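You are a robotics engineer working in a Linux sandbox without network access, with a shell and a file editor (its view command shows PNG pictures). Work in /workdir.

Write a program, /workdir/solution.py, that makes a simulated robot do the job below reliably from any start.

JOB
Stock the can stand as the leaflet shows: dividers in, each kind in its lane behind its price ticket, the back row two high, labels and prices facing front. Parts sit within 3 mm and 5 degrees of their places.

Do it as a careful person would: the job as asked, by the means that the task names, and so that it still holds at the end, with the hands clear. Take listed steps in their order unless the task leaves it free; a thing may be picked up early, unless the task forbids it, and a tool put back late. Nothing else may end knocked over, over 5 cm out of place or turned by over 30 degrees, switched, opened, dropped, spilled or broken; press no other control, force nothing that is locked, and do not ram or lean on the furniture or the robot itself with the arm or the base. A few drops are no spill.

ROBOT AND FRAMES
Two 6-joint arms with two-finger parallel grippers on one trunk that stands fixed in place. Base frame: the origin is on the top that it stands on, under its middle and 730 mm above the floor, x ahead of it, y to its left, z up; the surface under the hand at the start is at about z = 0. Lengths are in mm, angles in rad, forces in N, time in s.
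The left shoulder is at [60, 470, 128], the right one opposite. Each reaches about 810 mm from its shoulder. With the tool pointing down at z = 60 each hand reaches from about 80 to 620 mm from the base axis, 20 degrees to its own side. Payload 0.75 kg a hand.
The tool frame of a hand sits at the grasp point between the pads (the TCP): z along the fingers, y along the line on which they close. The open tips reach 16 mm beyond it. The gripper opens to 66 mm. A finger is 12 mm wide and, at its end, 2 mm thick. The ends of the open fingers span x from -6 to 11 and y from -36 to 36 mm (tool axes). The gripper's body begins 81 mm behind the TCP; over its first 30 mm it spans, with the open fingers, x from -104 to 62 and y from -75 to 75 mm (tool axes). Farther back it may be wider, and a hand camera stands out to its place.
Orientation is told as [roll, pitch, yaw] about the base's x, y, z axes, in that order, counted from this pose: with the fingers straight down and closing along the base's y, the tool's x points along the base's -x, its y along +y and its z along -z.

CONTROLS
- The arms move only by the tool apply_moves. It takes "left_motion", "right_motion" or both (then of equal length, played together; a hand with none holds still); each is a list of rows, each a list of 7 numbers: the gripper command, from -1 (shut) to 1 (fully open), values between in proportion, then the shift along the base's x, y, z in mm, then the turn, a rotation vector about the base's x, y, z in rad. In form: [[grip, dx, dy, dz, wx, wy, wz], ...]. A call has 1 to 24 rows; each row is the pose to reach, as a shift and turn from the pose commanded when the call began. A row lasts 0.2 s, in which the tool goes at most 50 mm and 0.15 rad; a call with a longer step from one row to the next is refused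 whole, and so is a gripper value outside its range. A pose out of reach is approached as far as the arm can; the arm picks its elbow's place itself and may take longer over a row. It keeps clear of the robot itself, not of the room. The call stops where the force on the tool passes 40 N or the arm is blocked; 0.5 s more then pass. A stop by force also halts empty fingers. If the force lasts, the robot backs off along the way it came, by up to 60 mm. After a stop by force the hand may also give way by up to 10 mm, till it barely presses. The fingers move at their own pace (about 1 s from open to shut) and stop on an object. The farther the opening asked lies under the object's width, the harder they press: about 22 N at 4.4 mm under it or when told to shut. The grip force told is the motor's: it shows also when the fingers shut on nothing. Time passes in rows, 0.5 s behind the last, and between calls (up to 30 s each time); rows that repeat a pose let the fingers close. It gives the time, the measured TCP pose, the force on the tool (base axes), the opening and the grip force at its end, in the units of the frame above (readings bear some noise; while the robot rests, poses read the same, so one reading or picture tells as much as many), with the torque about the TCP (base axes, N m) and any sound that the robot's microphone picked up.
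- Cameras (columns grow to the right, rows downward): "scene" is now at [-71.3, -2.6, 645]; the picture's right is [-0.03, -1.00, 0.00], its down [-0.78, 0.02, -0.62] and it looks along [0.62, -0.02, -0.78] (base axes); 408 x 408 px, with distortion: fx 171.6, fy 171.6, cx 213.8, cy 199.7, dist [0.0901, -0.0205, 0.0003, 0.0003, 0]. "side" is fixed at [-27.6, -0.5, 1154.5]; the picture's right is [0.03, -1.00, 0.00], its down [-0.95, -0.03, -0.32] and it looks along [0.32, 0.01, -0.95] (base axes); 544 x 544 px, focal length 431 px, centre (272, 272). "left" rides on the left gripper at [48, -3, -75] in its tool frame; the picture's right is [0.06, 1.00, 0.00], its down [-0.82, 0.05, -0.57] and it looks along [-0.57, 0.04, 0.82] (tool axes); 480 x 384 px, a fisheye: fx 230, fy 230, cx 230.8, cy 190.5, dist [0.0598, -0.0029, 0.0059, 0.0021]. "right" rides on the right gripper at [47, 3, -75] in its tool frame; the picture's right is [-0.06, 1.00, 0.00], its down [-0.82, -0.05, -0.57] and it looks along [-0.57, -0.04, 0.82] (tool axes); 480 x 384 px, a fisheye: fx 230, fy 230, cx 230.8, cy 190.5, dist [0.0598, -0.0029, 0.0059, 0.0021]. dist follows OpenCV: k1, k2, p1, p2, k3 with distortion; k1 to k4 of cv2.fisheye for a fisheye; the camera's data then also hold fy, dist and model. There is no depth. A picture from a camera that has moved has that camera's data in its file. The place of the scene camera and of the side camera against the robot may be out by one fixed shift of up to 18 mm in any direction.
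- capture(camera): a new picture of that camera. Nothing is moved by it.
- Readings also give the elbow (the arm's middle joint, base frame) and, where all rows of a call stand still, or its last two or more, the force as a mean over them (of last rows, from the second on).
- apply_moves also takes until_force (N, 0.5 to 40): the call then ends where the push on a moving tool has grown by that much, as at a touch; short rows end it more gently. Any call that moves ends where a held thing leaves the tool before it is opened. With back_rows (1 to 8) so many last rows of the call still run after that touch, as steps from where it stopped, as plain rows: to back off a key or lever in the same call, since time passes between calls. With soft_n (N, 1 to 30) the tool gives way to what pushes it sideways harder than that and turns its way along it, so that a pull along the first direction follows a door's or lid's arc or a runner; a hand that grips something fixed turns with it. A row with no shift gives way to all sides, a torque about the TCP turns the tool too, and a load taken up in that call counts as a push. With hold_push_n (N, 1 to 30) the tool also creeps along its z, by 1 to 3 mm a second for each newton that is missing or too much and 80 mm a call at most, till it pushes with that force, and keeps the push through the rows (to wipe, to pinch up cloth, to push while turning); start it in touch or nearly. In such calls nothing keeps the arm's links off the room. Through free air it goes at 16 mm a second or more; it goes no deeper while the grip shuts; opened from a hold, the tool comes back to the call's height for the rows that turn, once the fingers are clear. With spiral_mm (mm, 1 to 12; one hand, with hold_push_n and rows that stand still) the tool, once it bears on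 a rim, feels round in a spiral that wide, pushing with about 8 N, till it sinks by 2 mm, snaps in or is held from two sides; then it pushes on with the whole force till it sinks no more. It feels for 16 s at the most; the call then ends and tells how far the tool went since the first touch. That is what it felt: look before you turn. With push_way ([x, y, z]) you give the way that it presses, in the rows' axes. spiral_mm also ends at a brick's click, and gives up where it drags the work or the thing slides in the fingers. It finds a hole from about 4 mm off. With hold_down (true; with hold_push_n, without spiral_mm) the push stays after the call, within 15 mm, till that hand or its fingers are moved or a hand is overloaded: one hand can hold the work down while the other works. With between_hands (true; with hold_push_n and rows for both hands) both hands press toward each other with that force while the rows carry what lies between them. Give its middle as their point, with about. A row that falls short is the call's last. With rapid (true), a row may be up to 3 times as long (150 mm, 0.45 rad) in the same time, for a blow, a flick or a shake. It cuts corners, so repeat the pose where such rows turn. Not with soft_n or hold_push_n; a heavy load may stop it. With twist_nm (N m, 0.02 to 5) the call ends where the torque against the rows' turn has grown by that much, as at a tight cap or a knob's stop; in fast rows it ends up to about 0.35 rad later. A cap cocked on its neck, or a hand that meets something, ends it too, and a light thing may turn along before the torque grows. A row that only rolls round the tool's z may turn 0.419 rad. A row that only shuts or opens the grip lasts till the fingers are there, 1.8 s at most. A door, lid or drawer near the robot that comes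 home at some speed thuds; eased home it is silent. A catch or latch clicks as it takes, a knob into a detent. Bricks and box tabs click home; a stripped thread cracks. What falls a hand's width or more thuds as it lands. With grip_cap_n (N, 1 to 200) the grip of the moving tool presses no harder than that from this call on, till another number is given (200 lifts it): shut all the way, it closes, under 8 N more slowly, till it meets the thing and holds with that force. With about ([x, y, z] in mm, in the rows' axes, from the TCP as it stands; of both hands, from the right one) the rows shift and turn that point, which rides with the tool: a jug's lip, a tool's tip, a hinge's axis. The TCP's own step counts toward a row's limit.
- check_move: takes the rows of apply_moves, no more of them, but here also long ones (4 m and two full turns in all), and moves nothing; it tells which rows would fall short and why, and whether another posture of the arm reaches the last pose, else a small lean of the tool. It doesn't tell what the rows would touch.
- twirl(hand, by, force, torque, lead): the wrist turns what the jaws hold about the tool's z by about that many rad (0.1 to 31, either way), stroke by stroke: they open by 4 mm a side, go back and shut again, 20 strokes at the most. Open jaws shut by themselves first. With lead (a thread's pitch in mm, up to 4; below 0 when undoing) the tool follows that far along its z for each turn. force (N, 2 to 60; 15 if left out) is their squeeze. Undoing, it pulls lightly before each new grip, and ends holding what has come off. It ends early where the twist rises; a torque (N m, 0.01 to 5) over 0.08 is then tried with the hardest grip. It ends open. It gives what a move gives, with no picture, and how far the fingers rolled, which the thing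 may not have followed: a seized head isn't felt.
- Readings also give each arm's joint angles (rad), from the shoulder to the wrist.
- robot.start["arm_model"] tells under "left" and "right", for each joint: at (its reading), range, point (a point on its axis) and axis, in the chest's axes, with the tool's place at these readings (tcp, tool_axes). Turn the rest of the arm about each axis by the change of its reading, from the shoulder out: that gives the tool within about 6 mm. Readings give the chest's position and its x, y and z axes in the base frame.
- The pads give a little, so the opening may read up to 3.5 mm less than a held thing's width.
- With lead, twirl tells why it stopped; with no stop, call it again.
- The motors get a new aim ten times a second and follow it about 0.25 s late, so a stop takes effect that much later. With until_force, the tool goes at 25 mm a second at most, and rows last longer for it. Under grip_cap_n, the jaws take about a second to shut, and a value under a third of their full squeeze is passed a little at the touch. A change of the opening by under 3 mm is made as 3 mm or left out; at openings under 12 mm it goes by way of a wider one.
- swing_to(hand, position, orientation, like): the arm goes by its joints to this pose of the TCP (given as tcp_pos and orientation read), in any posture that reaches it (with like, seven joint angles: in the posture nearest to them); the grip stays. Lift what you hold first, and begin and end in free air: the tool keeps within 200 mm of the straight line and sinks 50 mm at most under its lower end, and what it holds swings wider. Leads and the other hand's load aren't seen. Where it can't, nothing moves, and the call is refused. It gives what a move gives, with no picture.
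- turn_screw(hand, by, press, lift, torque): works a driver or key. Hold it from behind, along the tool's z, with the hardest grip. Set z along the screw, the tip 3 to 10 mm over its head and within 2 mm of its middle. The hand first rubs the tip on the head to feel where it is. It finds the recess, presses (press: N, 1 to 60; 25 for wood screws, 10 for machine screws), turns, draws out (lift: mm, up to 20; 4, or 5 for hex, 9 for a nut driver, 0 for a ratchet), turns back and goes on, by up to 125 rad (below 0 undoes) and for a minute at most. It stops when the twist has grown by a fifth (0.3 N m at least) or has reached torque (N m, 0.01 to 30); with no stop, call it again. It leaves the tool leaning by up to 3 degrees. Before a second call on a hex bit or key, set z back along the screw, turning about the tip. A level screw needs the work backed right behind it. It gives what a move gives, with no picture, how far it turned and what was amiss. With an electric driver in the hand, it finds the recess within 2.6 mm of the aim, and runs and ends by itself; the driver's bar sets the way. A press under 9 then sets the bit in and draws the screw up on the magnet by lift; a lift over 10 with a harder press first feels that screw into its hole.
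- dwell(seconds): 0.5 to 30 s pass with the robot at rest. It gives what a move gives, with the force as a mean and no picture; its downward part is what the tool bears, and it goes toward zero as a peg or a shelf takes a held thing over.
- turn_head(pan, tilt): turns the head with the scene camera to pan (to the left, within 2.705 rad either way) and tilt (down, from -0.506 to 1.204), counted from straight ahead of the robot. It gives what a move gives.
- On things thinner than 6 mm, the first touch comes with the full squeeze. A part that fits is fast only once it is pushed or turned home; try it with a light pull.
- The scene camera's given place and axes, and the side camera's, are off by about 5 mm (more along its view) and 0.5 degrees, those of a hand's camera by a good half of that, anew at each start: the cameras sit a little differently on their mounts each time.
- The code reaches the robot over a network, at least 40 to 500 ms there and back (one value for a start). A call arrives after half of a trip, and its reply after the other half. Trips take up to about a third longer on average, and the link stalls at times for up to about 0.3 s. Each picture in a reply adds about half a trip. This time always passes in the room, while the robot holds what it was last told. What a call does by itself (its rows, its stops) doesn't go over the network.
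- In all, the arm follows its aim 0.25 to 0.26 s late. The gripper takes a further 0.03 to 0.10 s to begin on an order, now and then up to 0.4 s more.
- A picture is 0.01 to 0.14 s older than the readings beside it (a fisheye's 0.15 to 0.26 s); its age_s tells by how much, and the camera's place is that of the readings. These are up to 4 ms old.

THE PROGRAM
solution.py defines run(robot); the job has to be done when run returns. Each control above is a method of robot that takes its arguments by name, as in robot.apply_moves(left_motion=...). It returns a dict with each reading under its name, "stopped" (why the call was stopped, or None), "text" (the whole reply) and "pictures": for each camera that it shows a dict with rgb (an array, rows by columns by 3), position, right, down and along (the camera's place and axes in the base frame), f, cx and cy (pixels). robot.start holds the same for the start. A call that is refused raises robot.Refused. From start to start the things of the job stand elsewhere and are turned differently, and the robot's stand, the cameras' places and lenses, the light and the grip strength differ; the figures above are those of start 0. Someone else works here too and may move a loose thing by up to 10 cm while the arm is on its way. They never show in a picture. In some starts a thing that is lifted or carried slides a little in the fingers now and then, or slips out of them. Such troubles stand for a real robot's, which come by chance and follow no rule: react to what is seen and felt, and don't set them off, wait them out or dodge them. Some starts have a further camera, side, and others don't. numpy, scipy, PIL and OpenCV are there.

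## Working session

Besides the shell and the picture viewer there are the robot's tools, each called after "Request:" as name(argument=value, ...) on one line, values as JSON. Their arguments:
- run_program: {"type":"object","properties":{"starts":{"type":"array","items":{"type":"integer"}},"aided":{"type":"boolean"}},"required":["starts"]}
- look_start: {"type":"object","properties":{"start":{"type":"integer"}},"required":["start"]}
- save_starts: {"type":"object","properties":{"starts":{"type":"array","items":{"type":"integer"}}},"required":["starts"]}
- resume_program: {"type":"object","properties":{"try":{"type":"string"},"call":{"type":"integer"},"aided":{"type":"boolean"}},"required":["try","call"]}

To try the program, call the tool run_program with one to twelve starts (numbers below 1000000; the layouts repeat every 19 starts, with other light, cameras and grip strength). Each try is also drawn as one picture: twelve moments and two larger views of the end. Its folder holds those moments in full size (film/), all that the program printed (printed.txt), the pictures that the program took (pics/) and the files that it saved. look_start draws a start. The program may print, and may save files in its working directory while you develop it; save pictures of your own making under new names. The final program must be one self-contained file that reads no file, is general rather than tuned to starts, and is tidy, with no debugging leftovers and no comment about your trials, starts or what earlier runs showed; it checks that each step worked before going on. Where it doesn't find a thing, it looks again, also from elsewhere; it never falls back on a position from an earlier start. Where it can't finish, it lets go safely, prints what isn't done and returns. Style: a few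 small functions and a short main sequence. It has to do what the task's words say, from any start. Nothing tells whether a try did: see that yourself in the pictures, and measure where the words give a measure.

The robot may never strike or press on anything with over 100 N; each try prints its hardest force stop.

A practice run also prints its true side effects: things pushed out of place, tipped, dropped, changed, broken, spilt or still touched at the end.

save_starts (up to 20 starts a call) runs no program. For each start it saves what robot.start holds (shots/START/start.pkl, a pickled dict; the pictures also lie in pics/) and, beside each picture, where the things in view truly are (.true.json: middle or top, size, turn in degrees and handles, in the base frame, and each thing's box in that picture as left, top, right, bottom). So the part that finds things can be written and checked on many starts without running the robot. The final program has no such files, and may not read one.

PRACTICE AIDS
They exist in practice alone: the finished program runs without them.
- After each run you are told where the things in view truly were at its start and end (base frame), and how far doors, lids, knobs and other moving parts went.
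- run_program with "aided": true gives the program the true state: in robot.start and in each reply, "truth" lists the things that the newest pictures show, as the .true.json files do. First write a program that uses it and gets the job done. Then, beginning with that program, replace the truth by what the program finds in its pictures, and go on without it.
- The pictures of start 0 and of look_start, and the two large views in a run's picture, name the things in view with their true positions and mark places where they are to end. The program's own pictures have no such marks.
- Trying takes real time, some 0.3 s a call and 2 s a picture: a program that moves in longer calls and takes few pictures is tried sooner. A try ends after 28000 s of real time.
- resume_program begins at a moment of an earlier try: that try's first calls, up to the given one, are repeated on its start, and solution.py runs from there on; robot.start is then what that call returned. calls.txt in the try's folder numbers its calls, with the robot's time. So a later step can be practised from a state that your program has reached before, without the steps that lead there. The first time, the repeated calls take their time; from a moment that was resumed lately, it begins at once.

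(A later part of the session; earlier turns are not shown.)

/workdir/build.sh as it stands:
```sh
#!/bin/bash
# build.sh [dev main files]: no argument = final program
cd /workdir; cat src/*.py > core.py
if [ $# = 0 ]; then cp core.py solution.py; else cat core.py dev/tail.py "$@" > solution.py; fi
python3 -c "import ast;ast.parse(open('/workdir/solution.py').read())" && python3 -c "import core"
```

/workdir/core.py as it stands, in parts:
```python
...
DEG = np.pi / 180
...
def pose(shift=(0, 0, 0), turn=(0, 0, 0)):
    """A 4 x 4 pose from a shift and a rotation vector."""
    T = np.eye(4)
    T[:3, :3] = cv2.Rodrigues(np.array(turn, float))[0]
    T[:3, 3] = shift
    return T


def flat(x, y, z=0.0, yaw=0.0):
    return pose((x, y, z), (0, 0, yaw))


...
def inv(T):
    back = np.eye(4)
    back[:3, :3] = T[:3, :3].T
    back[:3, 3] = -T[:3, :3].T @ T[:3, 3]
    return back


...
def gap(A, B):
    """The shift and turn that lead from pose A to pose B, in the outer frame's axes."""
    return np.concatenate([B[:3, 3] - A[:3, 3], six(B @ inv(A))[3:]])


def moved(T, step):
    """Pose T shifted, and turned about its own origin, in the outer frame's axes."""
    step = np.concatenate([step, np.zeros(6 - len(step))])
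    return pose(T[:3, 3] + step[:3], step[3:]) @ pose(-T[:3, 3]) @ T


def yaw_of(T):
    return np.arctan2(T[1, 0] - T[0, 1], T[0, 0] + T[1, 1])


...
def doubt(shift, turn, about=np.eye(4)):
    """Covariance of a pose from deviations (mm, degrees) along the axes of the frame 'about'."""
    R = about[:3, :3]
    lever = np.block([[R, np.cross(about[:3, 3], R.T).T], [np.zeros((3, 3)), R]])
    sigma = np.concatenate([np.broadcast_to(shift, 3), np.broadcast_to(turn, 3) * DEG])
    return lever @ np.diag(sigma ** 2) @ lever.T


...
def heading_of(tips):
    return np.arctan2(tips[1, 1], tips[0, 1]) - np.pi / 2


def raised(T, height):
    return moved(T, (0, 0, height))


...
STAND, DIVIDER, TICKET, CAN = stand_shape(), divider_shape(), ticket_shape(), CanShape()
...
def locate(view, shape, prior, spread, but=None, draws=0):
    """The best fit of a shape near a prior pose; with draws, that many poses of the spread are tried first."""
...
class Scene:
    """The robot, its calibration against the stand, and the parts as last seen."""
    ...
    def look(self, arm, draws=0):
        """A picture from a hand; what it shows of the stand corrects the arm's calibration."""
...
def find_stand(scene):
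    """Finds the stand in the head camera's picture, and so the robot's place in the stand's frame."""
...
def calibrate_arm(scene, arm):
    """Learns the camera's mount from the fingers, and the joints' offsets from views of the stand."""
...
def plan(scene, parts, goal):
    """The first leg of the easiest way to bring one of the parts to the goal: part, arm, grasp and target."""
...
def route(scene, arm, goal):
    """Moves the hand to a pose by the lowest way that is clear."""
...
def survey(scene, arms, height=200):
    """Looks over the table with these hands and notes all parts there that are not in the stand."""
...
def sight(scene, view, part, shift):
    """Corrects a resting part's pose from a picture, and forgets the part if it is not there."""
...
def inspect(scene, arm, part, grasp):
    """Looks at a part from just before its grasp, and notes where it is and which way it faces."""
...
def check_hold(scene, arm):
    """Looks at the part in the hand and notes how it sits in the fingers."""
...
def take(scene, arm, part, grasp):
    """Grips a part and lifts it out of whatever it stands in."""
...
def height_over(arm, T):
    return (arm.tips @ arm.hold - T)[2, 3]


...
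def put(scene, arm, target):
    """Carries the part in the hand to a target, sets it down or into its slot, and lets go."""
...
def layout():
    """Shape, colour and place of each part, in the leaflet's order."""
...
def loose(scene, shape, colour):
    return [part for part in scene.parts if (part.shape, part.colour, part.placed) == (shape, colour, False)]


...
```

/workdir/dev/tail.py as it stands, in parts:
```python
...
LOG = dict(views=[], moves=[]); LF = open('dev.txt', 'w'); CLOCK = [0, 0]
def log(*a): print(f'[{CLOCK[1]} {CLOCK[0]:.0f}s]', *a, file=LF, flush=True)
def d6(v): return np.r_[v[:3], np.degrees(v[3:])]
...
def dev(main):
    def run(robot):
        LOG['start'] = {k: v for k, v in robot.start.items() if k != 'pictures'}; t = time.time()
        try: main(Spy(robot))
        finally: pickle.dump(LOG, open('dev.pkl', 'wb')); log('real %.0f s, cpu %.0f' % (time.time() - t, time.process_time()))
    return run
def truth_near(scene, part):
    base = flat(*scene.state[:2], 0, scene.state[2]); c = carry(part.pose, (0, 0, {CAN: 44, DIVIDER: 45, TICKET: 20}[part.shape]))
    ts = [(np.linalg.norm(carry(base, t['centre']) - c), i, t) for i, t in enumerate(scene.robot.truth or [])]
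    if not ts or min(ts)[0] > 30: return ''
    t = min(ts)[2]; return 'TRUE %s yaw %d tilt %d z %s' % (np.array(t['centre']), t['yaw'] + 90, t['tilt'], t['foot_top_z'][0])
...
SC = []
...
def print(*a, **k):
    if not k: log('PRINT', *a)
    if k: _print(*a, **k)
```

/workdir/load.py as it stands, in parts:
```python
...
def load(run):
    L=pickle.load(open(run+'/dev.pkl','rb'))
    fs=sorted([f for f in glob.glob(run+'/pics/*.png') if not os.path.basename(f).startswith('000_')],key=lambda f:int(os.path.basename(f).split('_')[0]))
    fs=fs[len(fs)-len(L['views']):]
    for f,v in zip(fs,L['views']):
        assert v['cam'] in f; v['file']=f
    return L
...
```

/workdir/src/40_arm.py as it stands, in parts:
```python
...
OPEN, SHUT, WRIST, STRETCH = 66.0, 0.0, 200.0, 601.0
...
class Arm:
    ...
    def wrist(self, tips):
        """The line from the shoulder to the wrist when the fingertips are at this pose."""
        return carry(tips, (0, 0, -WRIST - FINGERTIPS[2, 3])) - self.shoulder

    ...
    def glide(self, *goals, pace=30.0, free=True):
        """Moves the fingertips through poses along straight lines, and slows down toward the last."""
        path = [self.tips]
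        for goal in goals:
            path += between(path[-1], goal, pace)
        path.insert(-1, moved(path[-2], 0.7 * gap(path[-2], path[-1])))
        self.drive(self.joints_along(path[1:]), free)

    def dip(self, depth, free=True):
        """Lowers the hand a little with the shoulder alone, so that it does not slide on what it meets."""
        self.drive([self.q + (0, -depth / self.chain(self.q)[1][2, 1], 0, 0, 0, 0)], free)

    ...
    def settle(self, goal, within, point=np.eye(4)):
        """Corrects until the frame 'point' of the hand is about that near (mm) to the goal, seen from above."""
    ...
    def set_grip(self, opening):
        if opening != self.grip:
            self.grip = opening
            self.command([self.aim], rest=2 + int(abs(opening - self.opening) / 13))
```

Request:
run_program(starts=[1,4,8,11], aided=true)

```text
start 1: the program ran to its end; ended at 943 s after 584 calls; force stops 0; side effects: none; picture: runs/023_start1/film.png
truly, at the start (base frame, mm): divider middle [371.0, 228.0, 52.0], turned -79.0 degrees; divider middle [377.0, 201.0, 52.0], turned -79.0 degrees; divider middle [382.0, 173.0, 52.0], turned -79.0 degrees; blue price ticket middle [284.0, -231.0, 27.0], turned -102.0 degrees; yellow price ticket middle [206.0, -214.0, 27.0], turned -102.0 degrees; red price ticket middle [323.0, -239.0, 27.0], turned -102.0 degrees; green price ticket middle [245.0, -223.0, 27.0], turned -102.0 degrees; herring can middle [249.0, 425.0, 48.0], turned -63.0 degrees; pineapple can middle [241.0, -489.0, 48.0], turned -50.0 degrees; tomato paste can middle [322.0, 333.0, 48.0], turned -95.0 degrees; baked beans can middle [323.0, -480.0, 48.0], turned -107.0 degrees; herring can middle [405.0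, 324.0, 48.0], turned -145.0 degrees; pineapple can middle [396.0, -388.0, 48.0], turned -96.0 degrees; tomato paste can middle [331.0, 416.0, 48.0], turned -106.0 degrees; baked beans can middle [406.0, -470.0, 48.0], turned -133.0 degrees; herring can middle [414.0, 406.0, 48.0], turned -146.0 degrees
truly, at the end (base frame, mm): divider middle [371.0, 228.0, 52.0], turned -79.0 degrees; divider middle [377.0, 201.0, 52.0], turned -79.0 degrees; divider middle [382.0, 173.0, 52.0], turned -79.0 degrees; blue price ticket middle [284.0, -231.0, 27.0], turned -102.0 degrees; yellow price ticket middle [206.0, -214.0, 27.0], turned -102.0 degrees; red price ticket middle [323.0, -239.0, 27.0], turned -102.0 degrees; green price ticket middle [245.0, -223.0, 27.0], turned -102.0 degrees; herring can middle [249.0, 425.0, 48.0], turned -63.0 degrees; pineapple can middle [429.0, 9.0, 97.0], turned -92.0 degrees; tomato paste can middle [322.0, 333.0, 48.0], turned -95.0 degrees; baked beans can middle [427.0, -130.0, 181.0], turned -89.0 degrees; herring can middle [424.0, 73.0, 97.0], turned -90.0 degrees; pineapple can middle [396.0, -388.0, 48.0], turned -96.0 degrees; tomato paste can middle [331.0, 416.0, 48.0], turned -106.0 degrees; baked beans can middle [406.0, -470.0, 48.0], turned -133.0 degrees; herring can middle [426.0, 71.0, 183.0], turned -92.0 degrees

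start 4: the program ran to its end; ended at 626 s after 421 calls; force stops 0; side effects: cs beans high is still touched; picture: runs/023_start4/film.png
truly, at the start (base frame, mm): divider middle [396.0, 179.0, 52.0], turned -95.0 degrees; divider middle [393.0, 151.0, 52.0], turned -95.0 degrees; divider middle [391.0, 123.0, 52.0], turned -95.0 degrees; blue price ticket middle [284.0, -292.0, 27.0], turned -93.0 degrees; yellow price ticket middle [204.0, -288.0, 27.0], turned -93.0 degrees; red price ticket middle [324.0, -294.0, 27.0], turned -93.0 degrees; green price ticket middle [244.0, -290.0, 27.0], turned -93.0 degrees; herring can middle [243.0, 390.0, 48.0], turned -73.0 degrees; pineapple can middle [421.0, -495.0, 48.0], turned -59.0 degrees; tomato paste can middle [299.0, 287.0, 48.0], turned -105.0 degrees; baked beans can middle [504.0, -500.0, 48.0], turned -117.0 degrees; herring can middle [378.0, 264.0, 48.0], turned -156.0 degrees; pineapple can middle [592.0, -421.0, 48.0], turned -106.0 degrees; tomato paste can middle [322.0, 367.0, 48.0], turned -117.0 degrees; baked beans can middle [587.0, -504.0, 48.0], turned -143.0 degrees; herring can middle [402.0, 343.0, 48.0], turned -156.0 degrees
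truly, at the end (base frame, mm): divider middle [396.0, 179.0, 52.0], turned -95.0 degrees; divider middle [393.0, 151.0, 52.0], turned -95.0 degrees; divider middle [391.0, 123.0, 52.0], turned -95.0 degrees; blue price ticket middle [284.0, -292.0, 27.0], turned -93.0 degrees; yellow price ticket middle [204.0, -288.0, 27.0], turned -93.0 degrees; red price ticket middle [324.0, -294.0, 27.0], turned -93.0 degrees; green price ticket middle [244.0, -290.0, 27.0], turned -93.0 degrees; herring can middle [243.0, 390.0, 48.0], turned -73.0 degrees; pineapple can middle [430.0, -46.0, 97.0], turned -87.0 degrees; tomato paste can middle [299.0, 287.0, 48.0], turned -105.0 degrees; baked beans can middle [426.0, -184.0, 97.0], turned -89.0 degrees; herring can middle [426.0, 22.0, 97.0], turned -90.0 degrees; pineapple can middle [592.0, -421.0, 48.0], turned -106.0 degrees; tomato paste can middle [322.0, 367.0, 48.0], turned -117.0 degrees; baked beans can middle [587.0, -504.0, 48.0], turned -143.0 degrees; herring can middle [426.0, 22.0, 181.0], turned -89.0 degrees

start 8: the program ran to its end; ended at 964 s after 699 calls; force stops 0; side effects: none; picture: runs/023_start8/film.png
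truly, at the start (base frame, mm): divider middle [393.0, 223.0, 52.0], turned -86.0 degrees; divider middle [395.0, 195.0, 52.0], turned -86.0 degrees; divider middle [396.0, 167.0, 52.0], turned -86.0 degrees; blue price ticket middle [404.0, -236.0, 27.0], turned -81.0 degrees; yellow price ticket middle [325.0, -249.0, 27.0], turned -81.0 degrees; red price ticket middle [443.0, -230.0, 27.0], turned -81.0 degrees; green price ticket middle [364.0, -242.0, 27.0], turned -81.0 degrees; herring can middle [295.0, 435.0, 48.0], turned -74.0 degrees; pineapple can middle [253.0, -491.0, 48.0], turned -57.0 degrees; tomato paste can middle [350.0, 332.0, 48.0], turned -105.0 degrees; baked beans can middle [336.0, -492.0, 48.0], turned -115.0 degrees; herring can middle [429.0, 307.0, 48.0], turned -156.0 degrees; pineapple can middle [421.0, -411.0, 48.0], turned -104.0 degrees; tomato paste can middle [374.0, 411.0, 48.0], turned -117.0 degrees; baked beans can middle [419.0, -494.0, 48.0], turned -141.0 degrees; herring can middle [454.0, 387.0, 48.0], turned -157.0 degrees
truly, at the end (base frame, mm): divider middle [393.0, 223.0, 52.0], turned -86.0 degrees; divider middle [395.0, 195.0, 52.0], turned -86.0 degrees; divider middle [396.0, 167.0, 52.0], turned -86.0 degrees; blue price ticket middle [404.0, -236.0, 27.0], turned -81.0 degrees; yellow price ticket middle [325.0, -249.0, 27.0], turned -81.0 degrees; red price ticket middle [443.0, -230.0, 27.0], turned -81.0 degrees; green price ticket middle [364.0, -242.0, 27.0], turned -81.0 degrees; herring can middle [295.0, 435.0, 48.0], turned -74.0 degrees; pineapple can middle [425.0, 2.0, 97.0], turned -94.0 degrees; tomato paste can middle [350.0, 332.0, 48.0], turned -105.0 degrees; baked beans can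 middle [428.0, -130.0, 97.0], turned -87.0 degrees; herring can middle [428.0, 71.0, 97.0], turned -89.0 degrees; pineapple can middle [421.0, -411.0, 48.0], turned -104.0 degrees; tomato paste can middle [374.0, 411.0, 48.0], turned -117.0 degrees; baked beans can middle [419.0, -494.0, 48.0], turned -141.0 degrees; herring can middle [428.0, 70.0, 181.0], turned -90.0 degrees

start 11: the program ran to its end; ended at 979 s after 650 calls; force stops 0; side effects: none; picture: runs/023_start11/film.png
truly, at the start (base frame, mm): divider middle [400.0, 224.0, 52.0], turned -103.0 degrees; divider middle [393.0, 196.0, 52.0], turned -103.0 degrees; divider middle [387.0, 169.0, 52.0], turned -103.0 degrees; blue price ticket middle [341.0, -261.0, 27.0], turned -84.0 degrees; yellow price ticket middle [262.0, -269.0, 27.0], turned -84.0 degrees; red price ticket middle [381.0, -256.0, 27.0], turned -84.0 degrees; green price ticket middle [302.0, -265.0, 27.0], turned -84.0 degrees; herring can middle [239.0, 437.0, 48.0], turned -72.0 degrees; pineapple can middle [288.0, -475.0, 48.0], turned -48.0 degrees; tomato paste can middle [297.0, 335.0, 48.0], turned -104.0 degrees; baked beans can middle [371.0, -463.0, 48.0], turned -105.0 degrees; herring can middle [377.0, 313.0, 48.0], turned -155.0 degrees; pineapple can middle [441.0, -369.0, 48.0], turned -94.0 degrees; tomato paste can middle [319.0, 415.0, 48.0], turned -116.0 degrees; baked beans can middle [453.0, -451.0, 48.0], turned -132.0 degrees; herring can middle [399.0, 393.0, 48.0], turned -155.0 degrees
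truly, at the end (base frame, mm): divider middle [400.0, 224.0, 52.0], turned -103.0 degrees; divider middle [393.0, 196.0, 52.0], turned -103.0 degrees; divider middle [387.0, 169.0, 52.0], turned -103.0 degrees; blue price ticket middle [341.0, -261.0, 27.0], turned -84.0 degrees; yellow price ticket middle [262.0, -269.0, 27.0], turned -84.0 degrees; red price ticket middle [381.0, -256.0, 27.0], turned -84.0 degrees; green price ticket middle [302.0, -265.0, 27.0], turned -84.0 degrees; herring can middle [239.0, 437.0, 48.0], turned -72.0 degrees; pineapple can middle [426.0, 3.0, 97.0], turned -86.0 degrees; tomato paste can middle [297.0, 335.0, 48.0], turned -104.0 degrees; baked beans can middle [371.0, -463.0, 48.0], turned -105.0 degrees; herring can middle [428.0, 70.0, 97.0], turned -94.0 degrees; pineapple can middle [441.0, -369.0, 48.0], turned -95.0 degrees; tomato paste can middle [319.0, 415.0, 48.0], turned -116.0 degrees; baked beans can middle [427.0, -131.0, 181.0], turned -90.0 degrees; herring can middle [428.0, 71.0, 181.0], turned -91.0 degrees
```

```bash
cd /workdir && cat > t41.py <<'E'
from load import *
import sys
P=[]
for run in sorted(glob.glob(f'runs/{sys.argv[1]}_*')):
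    L=pickle.load(open(run+'/dev.pkl','rb'))
    for p in L['pecks']: p['run']=run[-2:]; P.append(p)
import itertools
for k,g in itertools.groupby(P,lambda p:(p['run'],p['colour'],p['arm'])):
    g=list(g); print(k,'reach %.0f head %.0f'%(g[0]['reach'],g[0]['heading']/DEG),''.join('N' if p['seen'][2]<-2 else 'h' if p['seen'][2]<-.5 else '.' for p in g),'low',g[0]['low'],g[-1]['low'],'drift',np.mean([(p['mid']-p['off'])[:2] for p in g],0),'z',np.sort([p['seen'][2] for p in g])[[0,-1]])
for e in 0,1:
    g=[p for p in P if p['ease']==e]; d=np.array([(p['mid']-p['off'])[:2] for p in g]); o=np.array([p['off'] for p in g])
    print(e,len(g),'nest',np.mean([p['seen'][2]<-2 for p in g]),'off',o.mean(0),o.std(0),'drift',d.mean(0),d.std(0),'calls',np.mean([p['call']-p['hov'] for p in g]))
print(np.histogram([p['seen'][2] for p in P],np.arange(-4.5,3,0.5))[0])
im=np.full((600,1200,3),255,np.uint8)
for i,key in enumerate(('off','mid')):
    for r in 1,2,3: cv2.circle(im,(300+600*i,300),r*80,(200,200,200))
    for p in P:
        R=flat(0,0,0,-p['heading'])[:2,:2]; x,y=R@p[key][:2]; z=p['seen'][2]
        cv2.circle(im,(int(300+600*i-y*80),int(300-x*80)),4,(0,160,0) if z<-2 else (0,160,255) if z<-.5 else (0,0,220),-1)
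cv2.imwrite('v/a.png',im)
E
python3 t41.py 023; grep -h "TROUBLE\|FIRST" runs/023_*/dev.txt | tr -s ' ' | tr '\n' ' '
```

```text
('t1', 'blue', 'left') reach 548 head -30 N.N..N.N.....h........ low [-0.7  0.4] [-0.6 -0.2] drift [ 0.5 -0.7] z [-3.4  0.2]
('t1', 'yellow', 'right') reach 544 head 45 .N.h..hh.....N low [-0.7 -0.4] [1.  2.9] drift [1.1 0.7] z [-2.2  1.6]
('t1', 'green', 'right') reach 512 head 30 NN.N.....NNN.N low [-0.7 -0.4] [1.2 1.4] drift [0.7 0.3] z [-2.6  1.2]
('11', 'blue', 'left') reach 547 head -45 .N..........N low [-0.3  0.6] [-0.  -2.2] drift [ 0.4 -1. ] z [-2.9  1. ]
('11', 'yellow', 'right') reach 543 head 45 .....h.h..h.......hN low [-0.3 -0.1] [0.3 0.5] drift [1.  0.8] z [-2.1  1.6]
('11', 'green', 'right') reach 516 head 45 ..h......hhh..h...N low [-0.4 -0. ] [ 0.8 -0. ] drift [0.8 0.3] z [-2.2  1.5]
('t4', 'blue', 'left') reach 575 head -45 N..N........N low [-0.1  0.5] [ 0.4 -0.6] drift [ 0.9 -0.6] z [-2.5  1.2]
('t4', 'yellow', 'right') reach 535 head 30 .....N........N low [-0.8 -0.3] [-0.2  0. ] drift [1.1 0.5] z [-2.7  0.6]
('t8', 'blue', 'left') reach 545 head -45 ..NNN..N.....N low [-0.1  0.5] [ 0.9 -1. ] drift [ 0.8 -0.3] z [-3.1  0.5]
('t8', 'yellow', 'right') reach 540 head 45 ..NNhhhh...hh....h..h. low [-0.5 -0.3] [-1.2 -0.7] drift [1.1 0.5] z [-2.1  1.9]
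('t8', 'green', 'right') reach 515 head 45 h..NN................. low [-0.4 -0.5] [1.4 1.2] drift [1.  0.4] z [-2.2  1.6]
0 102 nest 0.1568627450980392 off [-0.   0.1  6.5] [0.5 0.5 1.9] drift [0.8 0.1] [0.9 1.2] calls 6.294117647058823
1 86 nest 0.1744186046511628 off [-0.  -0.   6.3] [0.4 0.5 2. ] drift [0.9 0.2] [0.8 0.9] calls 5.476744186046512
[ 0  0  7  7 17 19  3  0 16 24 29 56 10  0]
[84 178s] FIRST [-0.7 0.6 -0. ] [311 528s] FIRST [-0.6 -0.5 -0. ] [470 776s] FIRST [-0.6 -0.3 -0. ] [93 181s] FIRST [-0.4 0.5 0. ] [259 429s] FIRST [-0.2 0. 0. ] [487 757s] FIRST [-0.3 -0.1 -0. ] [91 171s] FIRST [-0. 0.5 -0. ] [244 385s] FIRST [-0.6 -0.3 0. ] [421 626s] TROUBLE the green can is not where it was [94 169s] FIRST [-0.1 0.5 -0. ] [260 393s] FIRST [-0.5 -0.3 0. ] [514 733s] FIRST [-0.4 -0.4 -0. ] 
```

View /workdir/v/a.png

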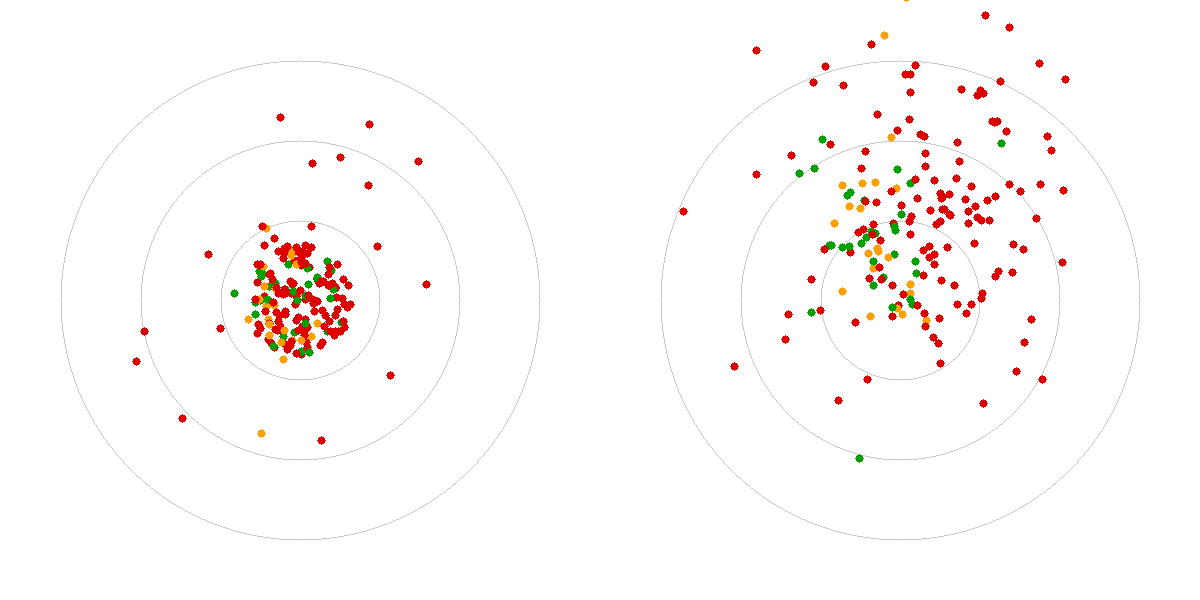

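```bash
cd /workdir
cat > dev/m3.py <<'E'
def main(robot):
    scene = Scene(robot); SC.append(scene); find_stand(scene)
    for arm in scene.arms: calibrate_arm(scene, arm)
    survey(scene, scene.arms); L = layout(); LOG['pecks'] = []; rng = np.random.default_rng(int(abs(robot.start['right_tcp_pos'][0]) * 10))
    try:
        for lane in 0, 1, 2, 3:
            shape, colour, place = L[7 + lane]; log('=====', colour)
            try:
                part, arm, grasp, target = plan(scene, loose(scene, shape, colour), place)
                if target is not place: continue
                inspect(scene, arm, part, grasp); take(scene, arm, part, grasp); put(scene, arm, target); inspect(scene, arm, part, grasp)
                lower = part; lower.placed = True; top = raised(place, 88); first = lower.pose
                part, arm, grasp, target = plan(scene, loose(scene, shape, colour), top)
                if target is not top: continue
                inspect(scene, arm, part, grasp); take(scene, arm, part, grasp)
                route(scene, arm, raised(top, 22) @ inv(arm.hold)); sight(scene, check_hold(scene, arm), lower, 1.0); arm.ease = True
                for trial in range(24):
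                    c = CLOCK[1]; V = trial % 4; lean, along = [(0, -0.4), (3, -1.2), (5, -1.6), (-3, 0.2)][V]
                    h = heading_of(arm.tips); ahead, left = np.array([np.cos(h), np.sin(h), 0]), np.array([-np.sin(h), np.cos(h), 0])
                    jit = rng.normal(0, 0.5, 2)
                    def goal(): return moved(flat(*lower.pose[:2, 3], 142 + 0.42 * abs(lean)), np.r_[(along + jit[0]) * ahead + (0.3 + jit[1]) * left, lean * DEG * left])
                    arm.glide(raised(goal(), 6) @ inv(arm.hold), pace=12.0); view = check_hold(scene, arm); sight(scene, view, lower, 1.0)
                    rim = flat(*lower.pose[:2, 3], 141); hov = CLOCK[1]
                    arm.settle(raised(goal(), 4.5), 0.7, arm.hold); off = (arm.tips @ arm.hold - rim)[:3, 3]
                    arm.dip(height_over(arm, rim) + 5.0, free=False); mid = (arm.tips @ arm.hold - rim)[:3, 3]
                    view = check_hold(scene, arm); end2 = (arm.tips @ arm.hold - rim)[:3, 3]; T = arm.tips @ arm.hold
                    arm.held = None; part.pose = T; arm.set_grip(60.0); view = scene.look(arm)
                    fit = locate(view, CAN, T, doubt((2, 2, 2), (3, 3, 0.05), pose((0, 0, 30))), part, draws=1500); part.pose = fit.pose
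                    free = gap(rim, fit.pose); tilt = np.hypot(*free[3:5]) / DEG
                    log('TRIAL', colour, V, 'from', off, 'mid', mid, 'seen', end2, 'free', d6(free), 'sup %.2f' % fit.support, 'low', (lower.pose - first)[:2, 3], truth_near(scene, part))
                    LOG['pecks'].append(dict(colour=colour, arm=arm.name, V=V, off=off, mid=mid, seen=end2, free=free, held=gap(rim, T), low=(lower.pose - first)[:2, 3], heading=h, hov=hov, call=CLOCK[1], tilt=tilt, reach=np.linalg.norm(arm.wrist(arm.tips))))
                    if trial > 14 and tilt < 1.5: break
                    arm.settle(flat(*fit.pose[:2, 3], 138, yaw_of(fit.pose)) @ grasp, 1.5)
                    arm.set_grip(SHUT); arm.held, arm.hold = part, inv(arm.tips) @ part.pose
                    arm.glide(raised(arm.tips, 14), pace=12.0); check_hold(scene, arm)
                arm.ease = False; arm.held = part; arm.hold = inv(arm.tips) @ part.pose; part.pose = flat(*part.pose[:3, 3]); arm.held = None
                arm.glide(raised(arm.tips, 42), pace=12.0); part.placed = True
            except Trouble as t:
                log('TROUBLE', t); break
    finally:
        LOG['state'] = scene.state
run = dev(main)
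E
./build.sh dev/m3.py
```

```text
(no output)
```

Request:
run_program(starts=[1,4,8,11], aided=true)

```text
start 1: the program ran to its end; ended at 647 s after 350 calls; force stops 0; side effects: none; picture: runs/024_start1/film.png
truly, at the start (base frame, mm): divider middle [371.0, 228.0, 52.0], turned -79.0 degrees; divider middle [377.0, 201.0, 52.0], turned -79.0 degrees; divider middle [382.0, 173.0, 52.0], turned -79.0 degrees; blue price ticket middle [284.0, -231.0, 27.0], turned -102.0 degrees; yellow price ticket middle [206.0, -214.0, 27.0], turned -102.0 degrees; red price ticket middle [323.0, -239.0, 27.0], turned -102.0 degrees; green price ticket middle [245.0, -223.0, 27.0], turned -102.0 degrees; herring can middle [249.0, 425.0, 48.0], turned -63.0 degrees; pineapple can middle [241.0, -489.0, 48.0], turned -50.0 degrees; tomato paste can middle [322.0, 333.0, 48.0], turned -95.0 degrees; baked beans can middle [323.0, -480.0, 48.0], turned -107.0 degrees; herring can middle [405.0, 324.0, 48.0], turned -145.0 degrees; pineapple can middle [396.0, -388.0, 48.0], turned -96.0 degrees; tomato paste can middle [331.0, 416.0, 48.0], turned -106.0 degrees; baked beans can middle [406.0, -470.0, 48.0], turned -133.0 degrees; herring can middle [414.0, 406.0, 48.0], turned -146.0 degrees
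truly, at the end (base frame, mm): divider middle [361.0, 261.0, 52.0], turned -75.0 degrees; divider middle [368.0, 234.0, 52.0], turned -75.0 degrees; divider middle [376.0, 207.0, 52.0], turned -75.0 degrees; blue price ticket middle [284.0, -231.0, 27.0], turned -102.0 degrees; yellow price ticket middle [206.0, -214.0, 27.0], turned -102.0 degrees; red price ticket middle [323.0, -239.0, 27.0], turned -102.0 degrees; green price ticket middle [245.0, -223.0, 27.0], turned -102.0 degrees; herring can middle [374.0, 157.0, 27.0], turned 94.0 degrees; pineapple can middle [241.0, -489.0, 48.0], turned -50.0 degrees; tomato paste can middle [322.0, 333.0, 48.0], turned -95.0 degrees; baked beans can middle [323.0, -480.0, 48.0], turned -107.0 degrees; herring can middle [426.0, 59.0, 97.0], turned -84.0 degrees; pineapple can middle [396.0, -388.0, 48.0], turned -96.0 degrees; tomato paste can middle [331.0, 416.0, 48.0], turned -106.0 degrees; baked beans can middle [406.0, -470.0, 48.0], turned -133.0 degrees; herring can middle [414.0, 406.0, 48.0], turned -146.0 degrees

start 4: the program ran to its end; ended at 1150 s after 713 calls; force stops 0; side effects: cs beans high is still touched; picture: runs/024_start4/film.png
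truly, at the start (base frame, mm): divider middle [396.0, 179.0, 52.0], turned -95.0 degrees; divider middle [393.0, 151.0, 52.0], turned -95.0 degrees; divider middle [391.0, 123.0, 52.0], turned -95.0 degrees; blue price ticket middle [284.0, -292.0, 27.0], turned -93.0 degrees; yellow price ticket middle [204.0, -288.0, 27.0], turned -93.0 degrees; red price ticket middle [324.0, -294.0, 27.0], turned -93.0 degrees; green price ticket middle [244.0, -290.0, 27.0], turned -93.0 degrees; herring can middle [243.0, 390.0, 48.0], turned -73.0 degrees; pineapple can middle [421.0, -495.0, 48.0], turned -59.0 degrees; tomato paste can middle [299.0, 287.0, 48.0], turned -105.0 degrees; baked beans can middle [504.0, -500.0, 48.0], turned -117.0 degrees; herring can middle [378.0, 264.0, 48.0], turned -156.0 degrees; pineapple can middle [592.0, -421.0, 48.0], turned -106.0 degrees; tomato paste can middle [322.0, 367.0, 48.0], turned -117.0 degrees; baked beans can middle [587.0, -504.0, 48.0], turned -143.0 degrees; herring can middle [402.0, 343.0, 48.0], turned -156.0 degrees
truly, at the end (base frame, mm): divider middle [396.0, 179.0, 52.0], turned -95.0 degrees; divider middle [393.0, 151.0, 52.0], turned -95.0 degrees; divider middle [391.0, 123.0, 52.0], turned -95.0 degrees; blue price ticket middle [284.0, -292.0, 27.0], turned -93.0 degrees; yellow price ticket middle [204.0, -288.0, 27.0], turned -93.0 degrees; red price ticket middle [324.0, -294.0, 27.0], turned -93.0 degrees; green price ticket middle [244.0, -290.0, 27.0], turned -93.0 degrees; herring can middle [242.0, 390.0, 48.0], turned -73.0 degrees; pineapple can middle [426.0, -56.0, 181.0], turned -88.0 degrees; tomato paste can middle [299.0, 287.0, 48.0], turned -105.0 degrees; baked beans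 can middle [427.0, -183.0, 97.0], turned -89.0 degrees; herring can middle [427.0, 26.0, 97.0], turned -91.0 degrees; pineapple can middle [426.0, -56.0, 97.0], turned 9.0 degrees; tomato paste can middle [322.0, 367.0, 48.0], turned -117.0 degrees; baked beans can middle [587.0, -504.0, 48.0], turned -143.0 degrees; herring can middle [427.0, 26.0, 181.0], turned -88.0 degrees

start 8: the program ran to its end; ended at 1489 s after 947 calls; force stops 0; side effects: none; picture: runs/024_start8/film.png
truly, at the start (base frame, mm): divider middle [393.0, 223.0, 52.0], turned -86.0 degrees; divider middle [395.0, 195.0, 52.0], turned -86.0 degrees; divider middle [396.0, 167.0, 52.0], turned -86.0 degrees; blue price ticket middle [404.0, -236.0, 27.0], turned -81.0 degrees; yellow price ticket middle [325.0, -249.0, 27.0], turned -81.0 degrees; red price ticket middle [443.0, -230.0, 27.0], turned -81.0 degrees; green price ticket middle [364.0, -242.0, 27.0], turned -81.0 degrees; herring can middle [295.0, 435.0, 48.0], turned -74.0 degrees; pineapple can middle [253.0, -491.0, 48.0], turned -57.0 degrees; tomato paste can middle [350.0, 332.0, 48.0], turned -105.0 degrees; baked beans can middle [336.0, -492.0, 48.0], turned -115.0 degrees; herring can middle [429.0, 307.0, 48.0], turned -156.0 degrees; pineapple can middle [421.0, -411.0, 48.0], turned -104.0 degrees; tomato paste can middle [374.0, 411.0, 48.0], turned -117.0 degrees; baked beans can middle [419.0, -494.0, 48.0], turned -141.0 degrees; herring can middle [454.0, 387.0, 48.0], turned -157.0 degrees
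truly, at the end (base frame, mm): divider middle [393.0, 223.0, 52.0], turned -86.0 degrees; divider middle [395.0, 195.0, 52.0], turned -86.0 degrees; divider middle [396.0, 167.0, 52.0], turned -86.0 degrees; blue price ticket middle [404.0, -236.0, 27.0], turned -81.0 degrees; yellow price ticket middle [325.0, -249.0, 27.0], turned -81.0 degrees; red price ticket middle [443.0, -230.0, 27.0], turned -81.0 degrees; green price ticket middle [364.0, -242.0, 27.0], turned -81.0 degrees; herring can middle [295.0, 435.0, 48.0], turned -74.0 degrees; pineapple can middle [428.0, -2.0, 97.0], turned -85.0 degrees; tomato paste can middle [350.0, 332.0, 48.0], turned -105.0 degrees; baked beans can middle [431.0, -127.0, 97.0], turned -87.0 degrees; herring can middle [425.0, 70.0, 97.0], turned -90.0 degrees; pineapple can middle [421.0, -411.0, 48.0], turned -104.0 degrees; tomato paste can middle [374.0, 411.0, 48.0], turned -117.0 degrees; baked beans can middle [420.0, -494.0, 48.0], turned -141.0 degrees; herring can middle [425.0, 70.0, 181.0], turned -89.0 degrees

start 11: the program ran to its end; ended at 754 s after 436 calls; force stops 0; side effects: cs pineapple high is still touched; picture: runs/024_start11/film.png
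truly, at the start (base frame, mm): divider middle [400.0, 224.0, 52.0], turned -103.0 degrees; divider middle [393.0, 196.0, 52.0], turned -103.0 degrees; divider middle [387.0, 169.0, 52.0], turned -103.0 degrees; blue price ticket middle [341.0, -261.0, 27.0], turned -84.0 degrees; yellow price ticket middle [262.0, -269.0, 27.0], turned -84.0 degrees; red price ticket middle [381.0, -256.0, 27.0], turned -84.0 degrees; green price ticket middle [302.0, -265.0, 27.0], turned -84.0 degrees; herring can middle [239.0, 437.0, 48.0], turned -72.0 degrees; pineapple can middle [288.0, -475.0, 48.0], turned -48.0 degrees; tomato paste can middle [297.0, 335.0, 48.0], turned -104.0 degrees; baked beans can middle [371.0, -463.0, 48.0], turned -105.0 degrees; herring can middle [377.0, 313.0, 48.0], turned -155.0 degrees; pineapple can middle [441.0, -369.0, 48.0], turned -94.0 degrees; tomato paste can middle [319.0, 415.0, 48.0], turned -116.0 degrees; baked beans can middle [453.0, -451.0, 48.0], turned -132.0 degrees; herring can middle [399.0, 393.0, 48.0], turned -155.0 degrees
truly, at the end (base frame, mm): divider middle [400.0, 224.0, 52.0], turned -103.0 degrees; divider middle [393.0, 196.0, 52.0], turned -103.0 degrees; divider middle [387.0, 169.0, 52.0], turned -103.0 degrees; blue price ticket middle [341.0, -261.0, 27.0], turned -84.0 degrees; yellow price ticket middle [262.0, -269.0, 27.0], turned -84.0 degrees; red price ticket middle [381.0, -256.0, 27.0], turned -84.0 degrees; green price ticket middle [302.0, -265.0, 27.0], turned -84.0 degrees; herring can middle [239.0, 437.0, 48.0], turned -72.0 degrees; pineapple can middle [427.0, 3.0, 97.0], turned -90.0 degrees; tomato paste can middle [297.0, 335.0, 48.0], turned -104.0 degrees; baked beans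 can middle [370.0, -463.0, 48.0], turned -105.0 degrees; herring can middle [423.0, 73.0, 97.0], turned -91.0 degrees; pineapple can middle [441.0, -369.0, 48.0], turned -95.0 degrees; tomato paste can middle [319.0, 415.0, 48.0], turned -116.0 degrees; baked beans can middle [453.0, -451.0, 48.0], turned -132.0 degrees; herring can middle [423.0, 73.0, 181.0], turned -91.0 degrees
```

```bash
cd /workdir && cat > t42.py <<'E'
from load import *
import sys,itertools
P=[]
for run in sorted(glob.glob(f'runs/{sys.argv[1]}_*')):
    L=pickle.load(open(run+'/dev.pkl','rb'))
    for p in L['pecks']: p['run']=run[-2:]; P.append(p)
for k,g in itertools.groupby(P,lambda p:(p['run'],p['colour'])):
    g=list(g); print(k,'reach %.0f head %.0f'%(g[0]['reach'],g[0]['heading']/DEG),''.join(str(int(min(9,p['tilt']))) for p in g),'low',g[0]['low'],g[-1]['low'],'yaw %.0f'%(g[-1]['free'][5]/DEG))
Vs=sorted({p['V'] for p in P}); im=np.full((400,400*len(Vs),3),255,np.uint8)
for V in Vs:
    g=[p for p in P if p['V']==V]; ok=np.array([p['tilt']<2.2 for p in g]); z=np.array([p['seen'][2] for p in g])
    print(V,len(g),'nest %.2f'%ok.mean(),'z ok',np.sort(z[ok]),'z bad',np.sort(z[~ok]))
    for r in 1,2,3: cv2.circle(im,(200+400*V,200),r*55,(200,200,200))
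    for p in g:
        R=flat(0,0,0,-p['heading'])[:2,:2]; x,y=R@p['off'][:2]
        cv2.circle(im,(int(200+400*V-y*55),int(200-x*55)),4,(0,160,0) if p['tilt']<2.2 else (0,0,220),-1)
cv2.imwrite('v/a.png',im)
E
python3 t42.py 024; grep -h "TROUBLE" runs/024_*/dev.txt
```

```text
('t1', 'blue') reach 545 head -30 53540633567005556562 low [-0.6  0.2] [-1.4 -6.4] yaw 0
('11', 'blue') reach 545 head -45 0000565276055050 low [-0.3  0.7] [-3.6  1. ] yaw 0
('11', 'yellow') reach 543 head 45 054000 low [-0.5 -0.2] [0.4 0.1] yaw -0
('t4', 'blue') reach 573 head -45 265313003500487555750 low [-0.1  0.8] [0.6 3.1] yaw -0
('t4', 'yellow') reach 534 head 30 65500450450044765450 low [-0.8 -0.6] [ -1.  -10.5] yaw -1
('t8', 'blue') reach 547 head -45 3460050400700060 low [-0.2  0.6] [-2.3 -1.5] yaw 0
('t8', 'yellow') reach 548 head 45 4005000004005005450 low [-0.6 -0.3] [ 0.4 -7.6] yaw -0
('t8', 'green') reach 511 head 44 555640601550046464545762 low [-0.4 -0.4] [-0.3 -0.5] yaw -0
0 37 nest 0.41 z ok [-3.  -2.9 -2.6 -2.5 -2.3 -2.1 -2.  -2.  -1.7 -0.3 -0.1  0.2  0.7  0.7  1.2] z bad [-0.6 -0.5 -0.2 -0.   0.1  0.2  0.2  0.3  0.4  0.4  0.4  0.4  0.7  0.9  0.9  1.   1.1  1.1  1.1  1.1  1.1  1.3]
1 36 nest 0.25 z ok [-1.4 -0.9 -0.8 -0.7 -0.3 -0.2  0.1  0.2  1.1] z bad [-1.3 -1.2 -0.8 -0.7 -0.5 -0.3 -0.2 -0.2 -0.1 -0.   0.   0.1  0.1  0.2  0.5  0.7  0.7  0.7  0.8  0.9  1.   1.   1.4  1.6  1.7  2.   2. ]
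2 35 nest 0.31 z ok [-1.5 -1.4 -0.8 -0.8 -0.5 -0.4 -0.1 -0.   0.1  0.4  1.4] z bad [-3.3 -1.3 -1.  -0.5 -0.5 -0.5 -0.4 -0.4 -0.3 -0.3 -0.2 -0.2 -0.1 -0.1 -0.1  0.3  0.4  0.4  0.4  0.8  1.2  1.5  1.9  2.8]
3 34 nest 0.53 z ok [-2.7 -2.7 -2.6 -2.4 -2.2 -2.2 -2.  -1.8 -1.6 -1.6 -0.4 -0.4  0.1  0.4  0.9  1.   1.6  1.9] z bad [-0.7 -0.4  0.5  0.7  0.8  0.9  0.9  0.9  1.   1.1  1.1  1.2  1.2  1.4  1.4  1.5]
[350 646s] TROUBLE the blue can has left the left hand
[436 754s] TROUBLE the yellow can is not where it was
[713 1150s] TROUBLE the green can is not where it was
[947 1489s] TROUBLE the green can has left the right hand
```

View /workdir/v/a.png

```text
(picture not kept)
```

```bash
cd /workdir
cat > t43.py <<'E'
from load import *
import sys,itertools
np.set_printoptions(precision=2)
for tag in sys.argv[1:]:
  P=[]
  for run in sorted(glob.glob(f'runs/{tag}_*')):
    L=pickle.load(open(run+'/dev.pkl','rb'))
    for p in L['pecks']: p['run']=run[-2:]; P.append(p)
  for k,g in itertools.groupby(P,lambda p:(p['run'],p['colour'],p['arm'])):
    g=list(g); H=lambda p,key:flat(0,0,0,-p['heading'])[:2,:2]@p[key][:2]
    ok=[p for p in g if p['seen'][2]<-1.4 and p.get('V',0) in (0,3)]
    if ok: print(tag,k,len(ok),len(g),'off',np.mean([H(p,'off') for p in ok],0),'mid',np.mean([H(p,'mid') for p in ok],0),np.std([H(p,'mid') for p in ok],0),'seen',np.mean([H(p,'seen') for p in ok],0),np.std([H(p,'seen') for p in ok],0),'drift all',np.mean([H(p,'mid')-H(p,'off') for p in g],0), 'free' , np.mean([H(p,'free') for p in g if p['tilt']<1.5],0) if 'free' in g[0] else '')
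E
python3 t43.py 023 024
```

```text
023 ('t1', 'blue', 'left') 5 22 off [0.02 0.15] mid [0.88 0.36] [0.42 0.22] seen [ 0.43 -0.19] [0.68 0.27] drift all [ 0.82 -0.38] free 
023 ('t1', 'yellow', 'right') 5 14 off [-0.07  0.39] mid [0.86 0.51] [0.72 0.33] seen [1.62 0.62] [0.63 0.45] drift all [ 1.29 -0.26] free 
023 ('t1', 'green', 'right') 7 14 off [0.1  0.28] mid [1.06 0.57] [0.36 0.47] seen [1.43 0.76] [0.6  0.48] drift all [ 0.75 -0.1 ] free 
023 ('11', 'blue', 'left') 2 13 off [-0.13 -0.21] mid [-0.9   0.42] [1.08 0.09] seen [ 0.75 -0.11] [0.54 0.38] drift all [ 0.94 -0.41] free 
023 ('11', 'yellow', 'right') 5 20 off [-0.47  0.16] mid [ 0.25 -0.01] [0.71 0.23] seen [0.28 0.32] [0.67 0.31] drift all [ 1.31 -0.16] free 
023 ('11', 'green', 'right') 6 19 off [0.07 0.05] mid [0.31 0.19] [0.4  0.34] seen [0.59 0.42] [0.34 0.34] drift all [ 0.79 -0.34] free 
023 ('t4', 'blue', 'left') 3 13 off [-0.06  0.01] mid [ 0.82 -0.53] [0.83 0.52] seen [ 0.2  -0.13] [1.28 0.44] drift all [1.08 0.24] free 
023 ('t4', 'yellow', 'right') 2 15 off [0.22 0.27] mid [1.01 0.63] [0.34 0.01] seen [0.97 0.4 ] [0.28 0.05] drift all [ 1.18 -0.07] free 
023 ('t8', 'blue', 'left') 5 14 off [-0.01 -0.2 ] mid [0.88 0.41] [0.6  0.45] seen [ 0.8  -0.35] [0.67 0.39] drift all [0.78 0.34] free 
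023 ('t8', 'yellow', 'right') 10 22 off [-0.14  0.23] mid [1.36 0.32] [1.21 0.27] seen [1.63 0.31] [1.16 0.34] drift all [ 1.15 -0.45] free 
023 ('t8', 'green', 'right') 3 22 off [0.04 0.42] mid [1.19 0.3 ] [0.38 0.35] seen [1.79 0.38] [0.07 0.26] drift all [ 0.97 -0.42] free 
024 ('t1', 'blue', 'left') 2 20 off [-0.6   1.21] mid [0.33 0.62] [0.3 0.6] seen [0.01 0.21] [0.19 0.48] drift all [ 0.56 -0.27] free [-0.51 -0.21]
024 ('11', 'blue', 'left') 2 16 off [-0.26  0.45] mid [0.68 0.81] [0.34 0.1 ] seen [0.46 0.22] [0.44 0.21] drift all [ 1.09 -0.04] free [0.48 0.15]
024 ('11', 'yellow', 'right') 2 6 off [-0.4  -0.14] mid [ 1.1 -0.2] [0.07 0.08] seen [0.22 0.21] [0.17 0.14] drift all [ 1.15 -0.26] free [0.39 0.16]
024 ('t4', 'blue', 'left') 2 21 off [-1.05 -0.28] mid [-0.   -0.36] [0.74 0.46] seen [-0.21 -0.03] [0.48 0.36] drift all [ 1.47 -0.01] free [ 0.11 -0.15]
024 ('t4', 'yellow', 'right') 4 20 off [-0.12  0.1 ] mid [ 1.15 -0.  ] [0.49 0.14] seen [ 1.02 -0.16] [0.34 0.3 ] drift all [ 0.99 -0.12] free [ 0.42 -0.2 ]
024 ('t8', 'blue', 'left') 2 16 off [0.56 0.26] mid [1.12 0.6 ] [0.16 0.07] seen [ 0.55 -0.11] [0.19 0.07] drift all [1.17 0.06] free [ 0.19 -0.13]
024 ('t8', 'yellow', 'right') 1 19 off [-0.62  1.36] mid [-0.63  0.82] [0. 0.] seen [-0.14  0.91] [0. 0.] drift all [ 1.36 -0.15] free [0.05 0.62]
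024 ('t8', 'green', 'right') 4 24 off [-0.29  0.31] mid [1.18 0.14] [0.61 0.43] seen [0.52 0.42] [0.26 0.33] drift all [ 1.11 -0.07] free [0.19 0.28]
```

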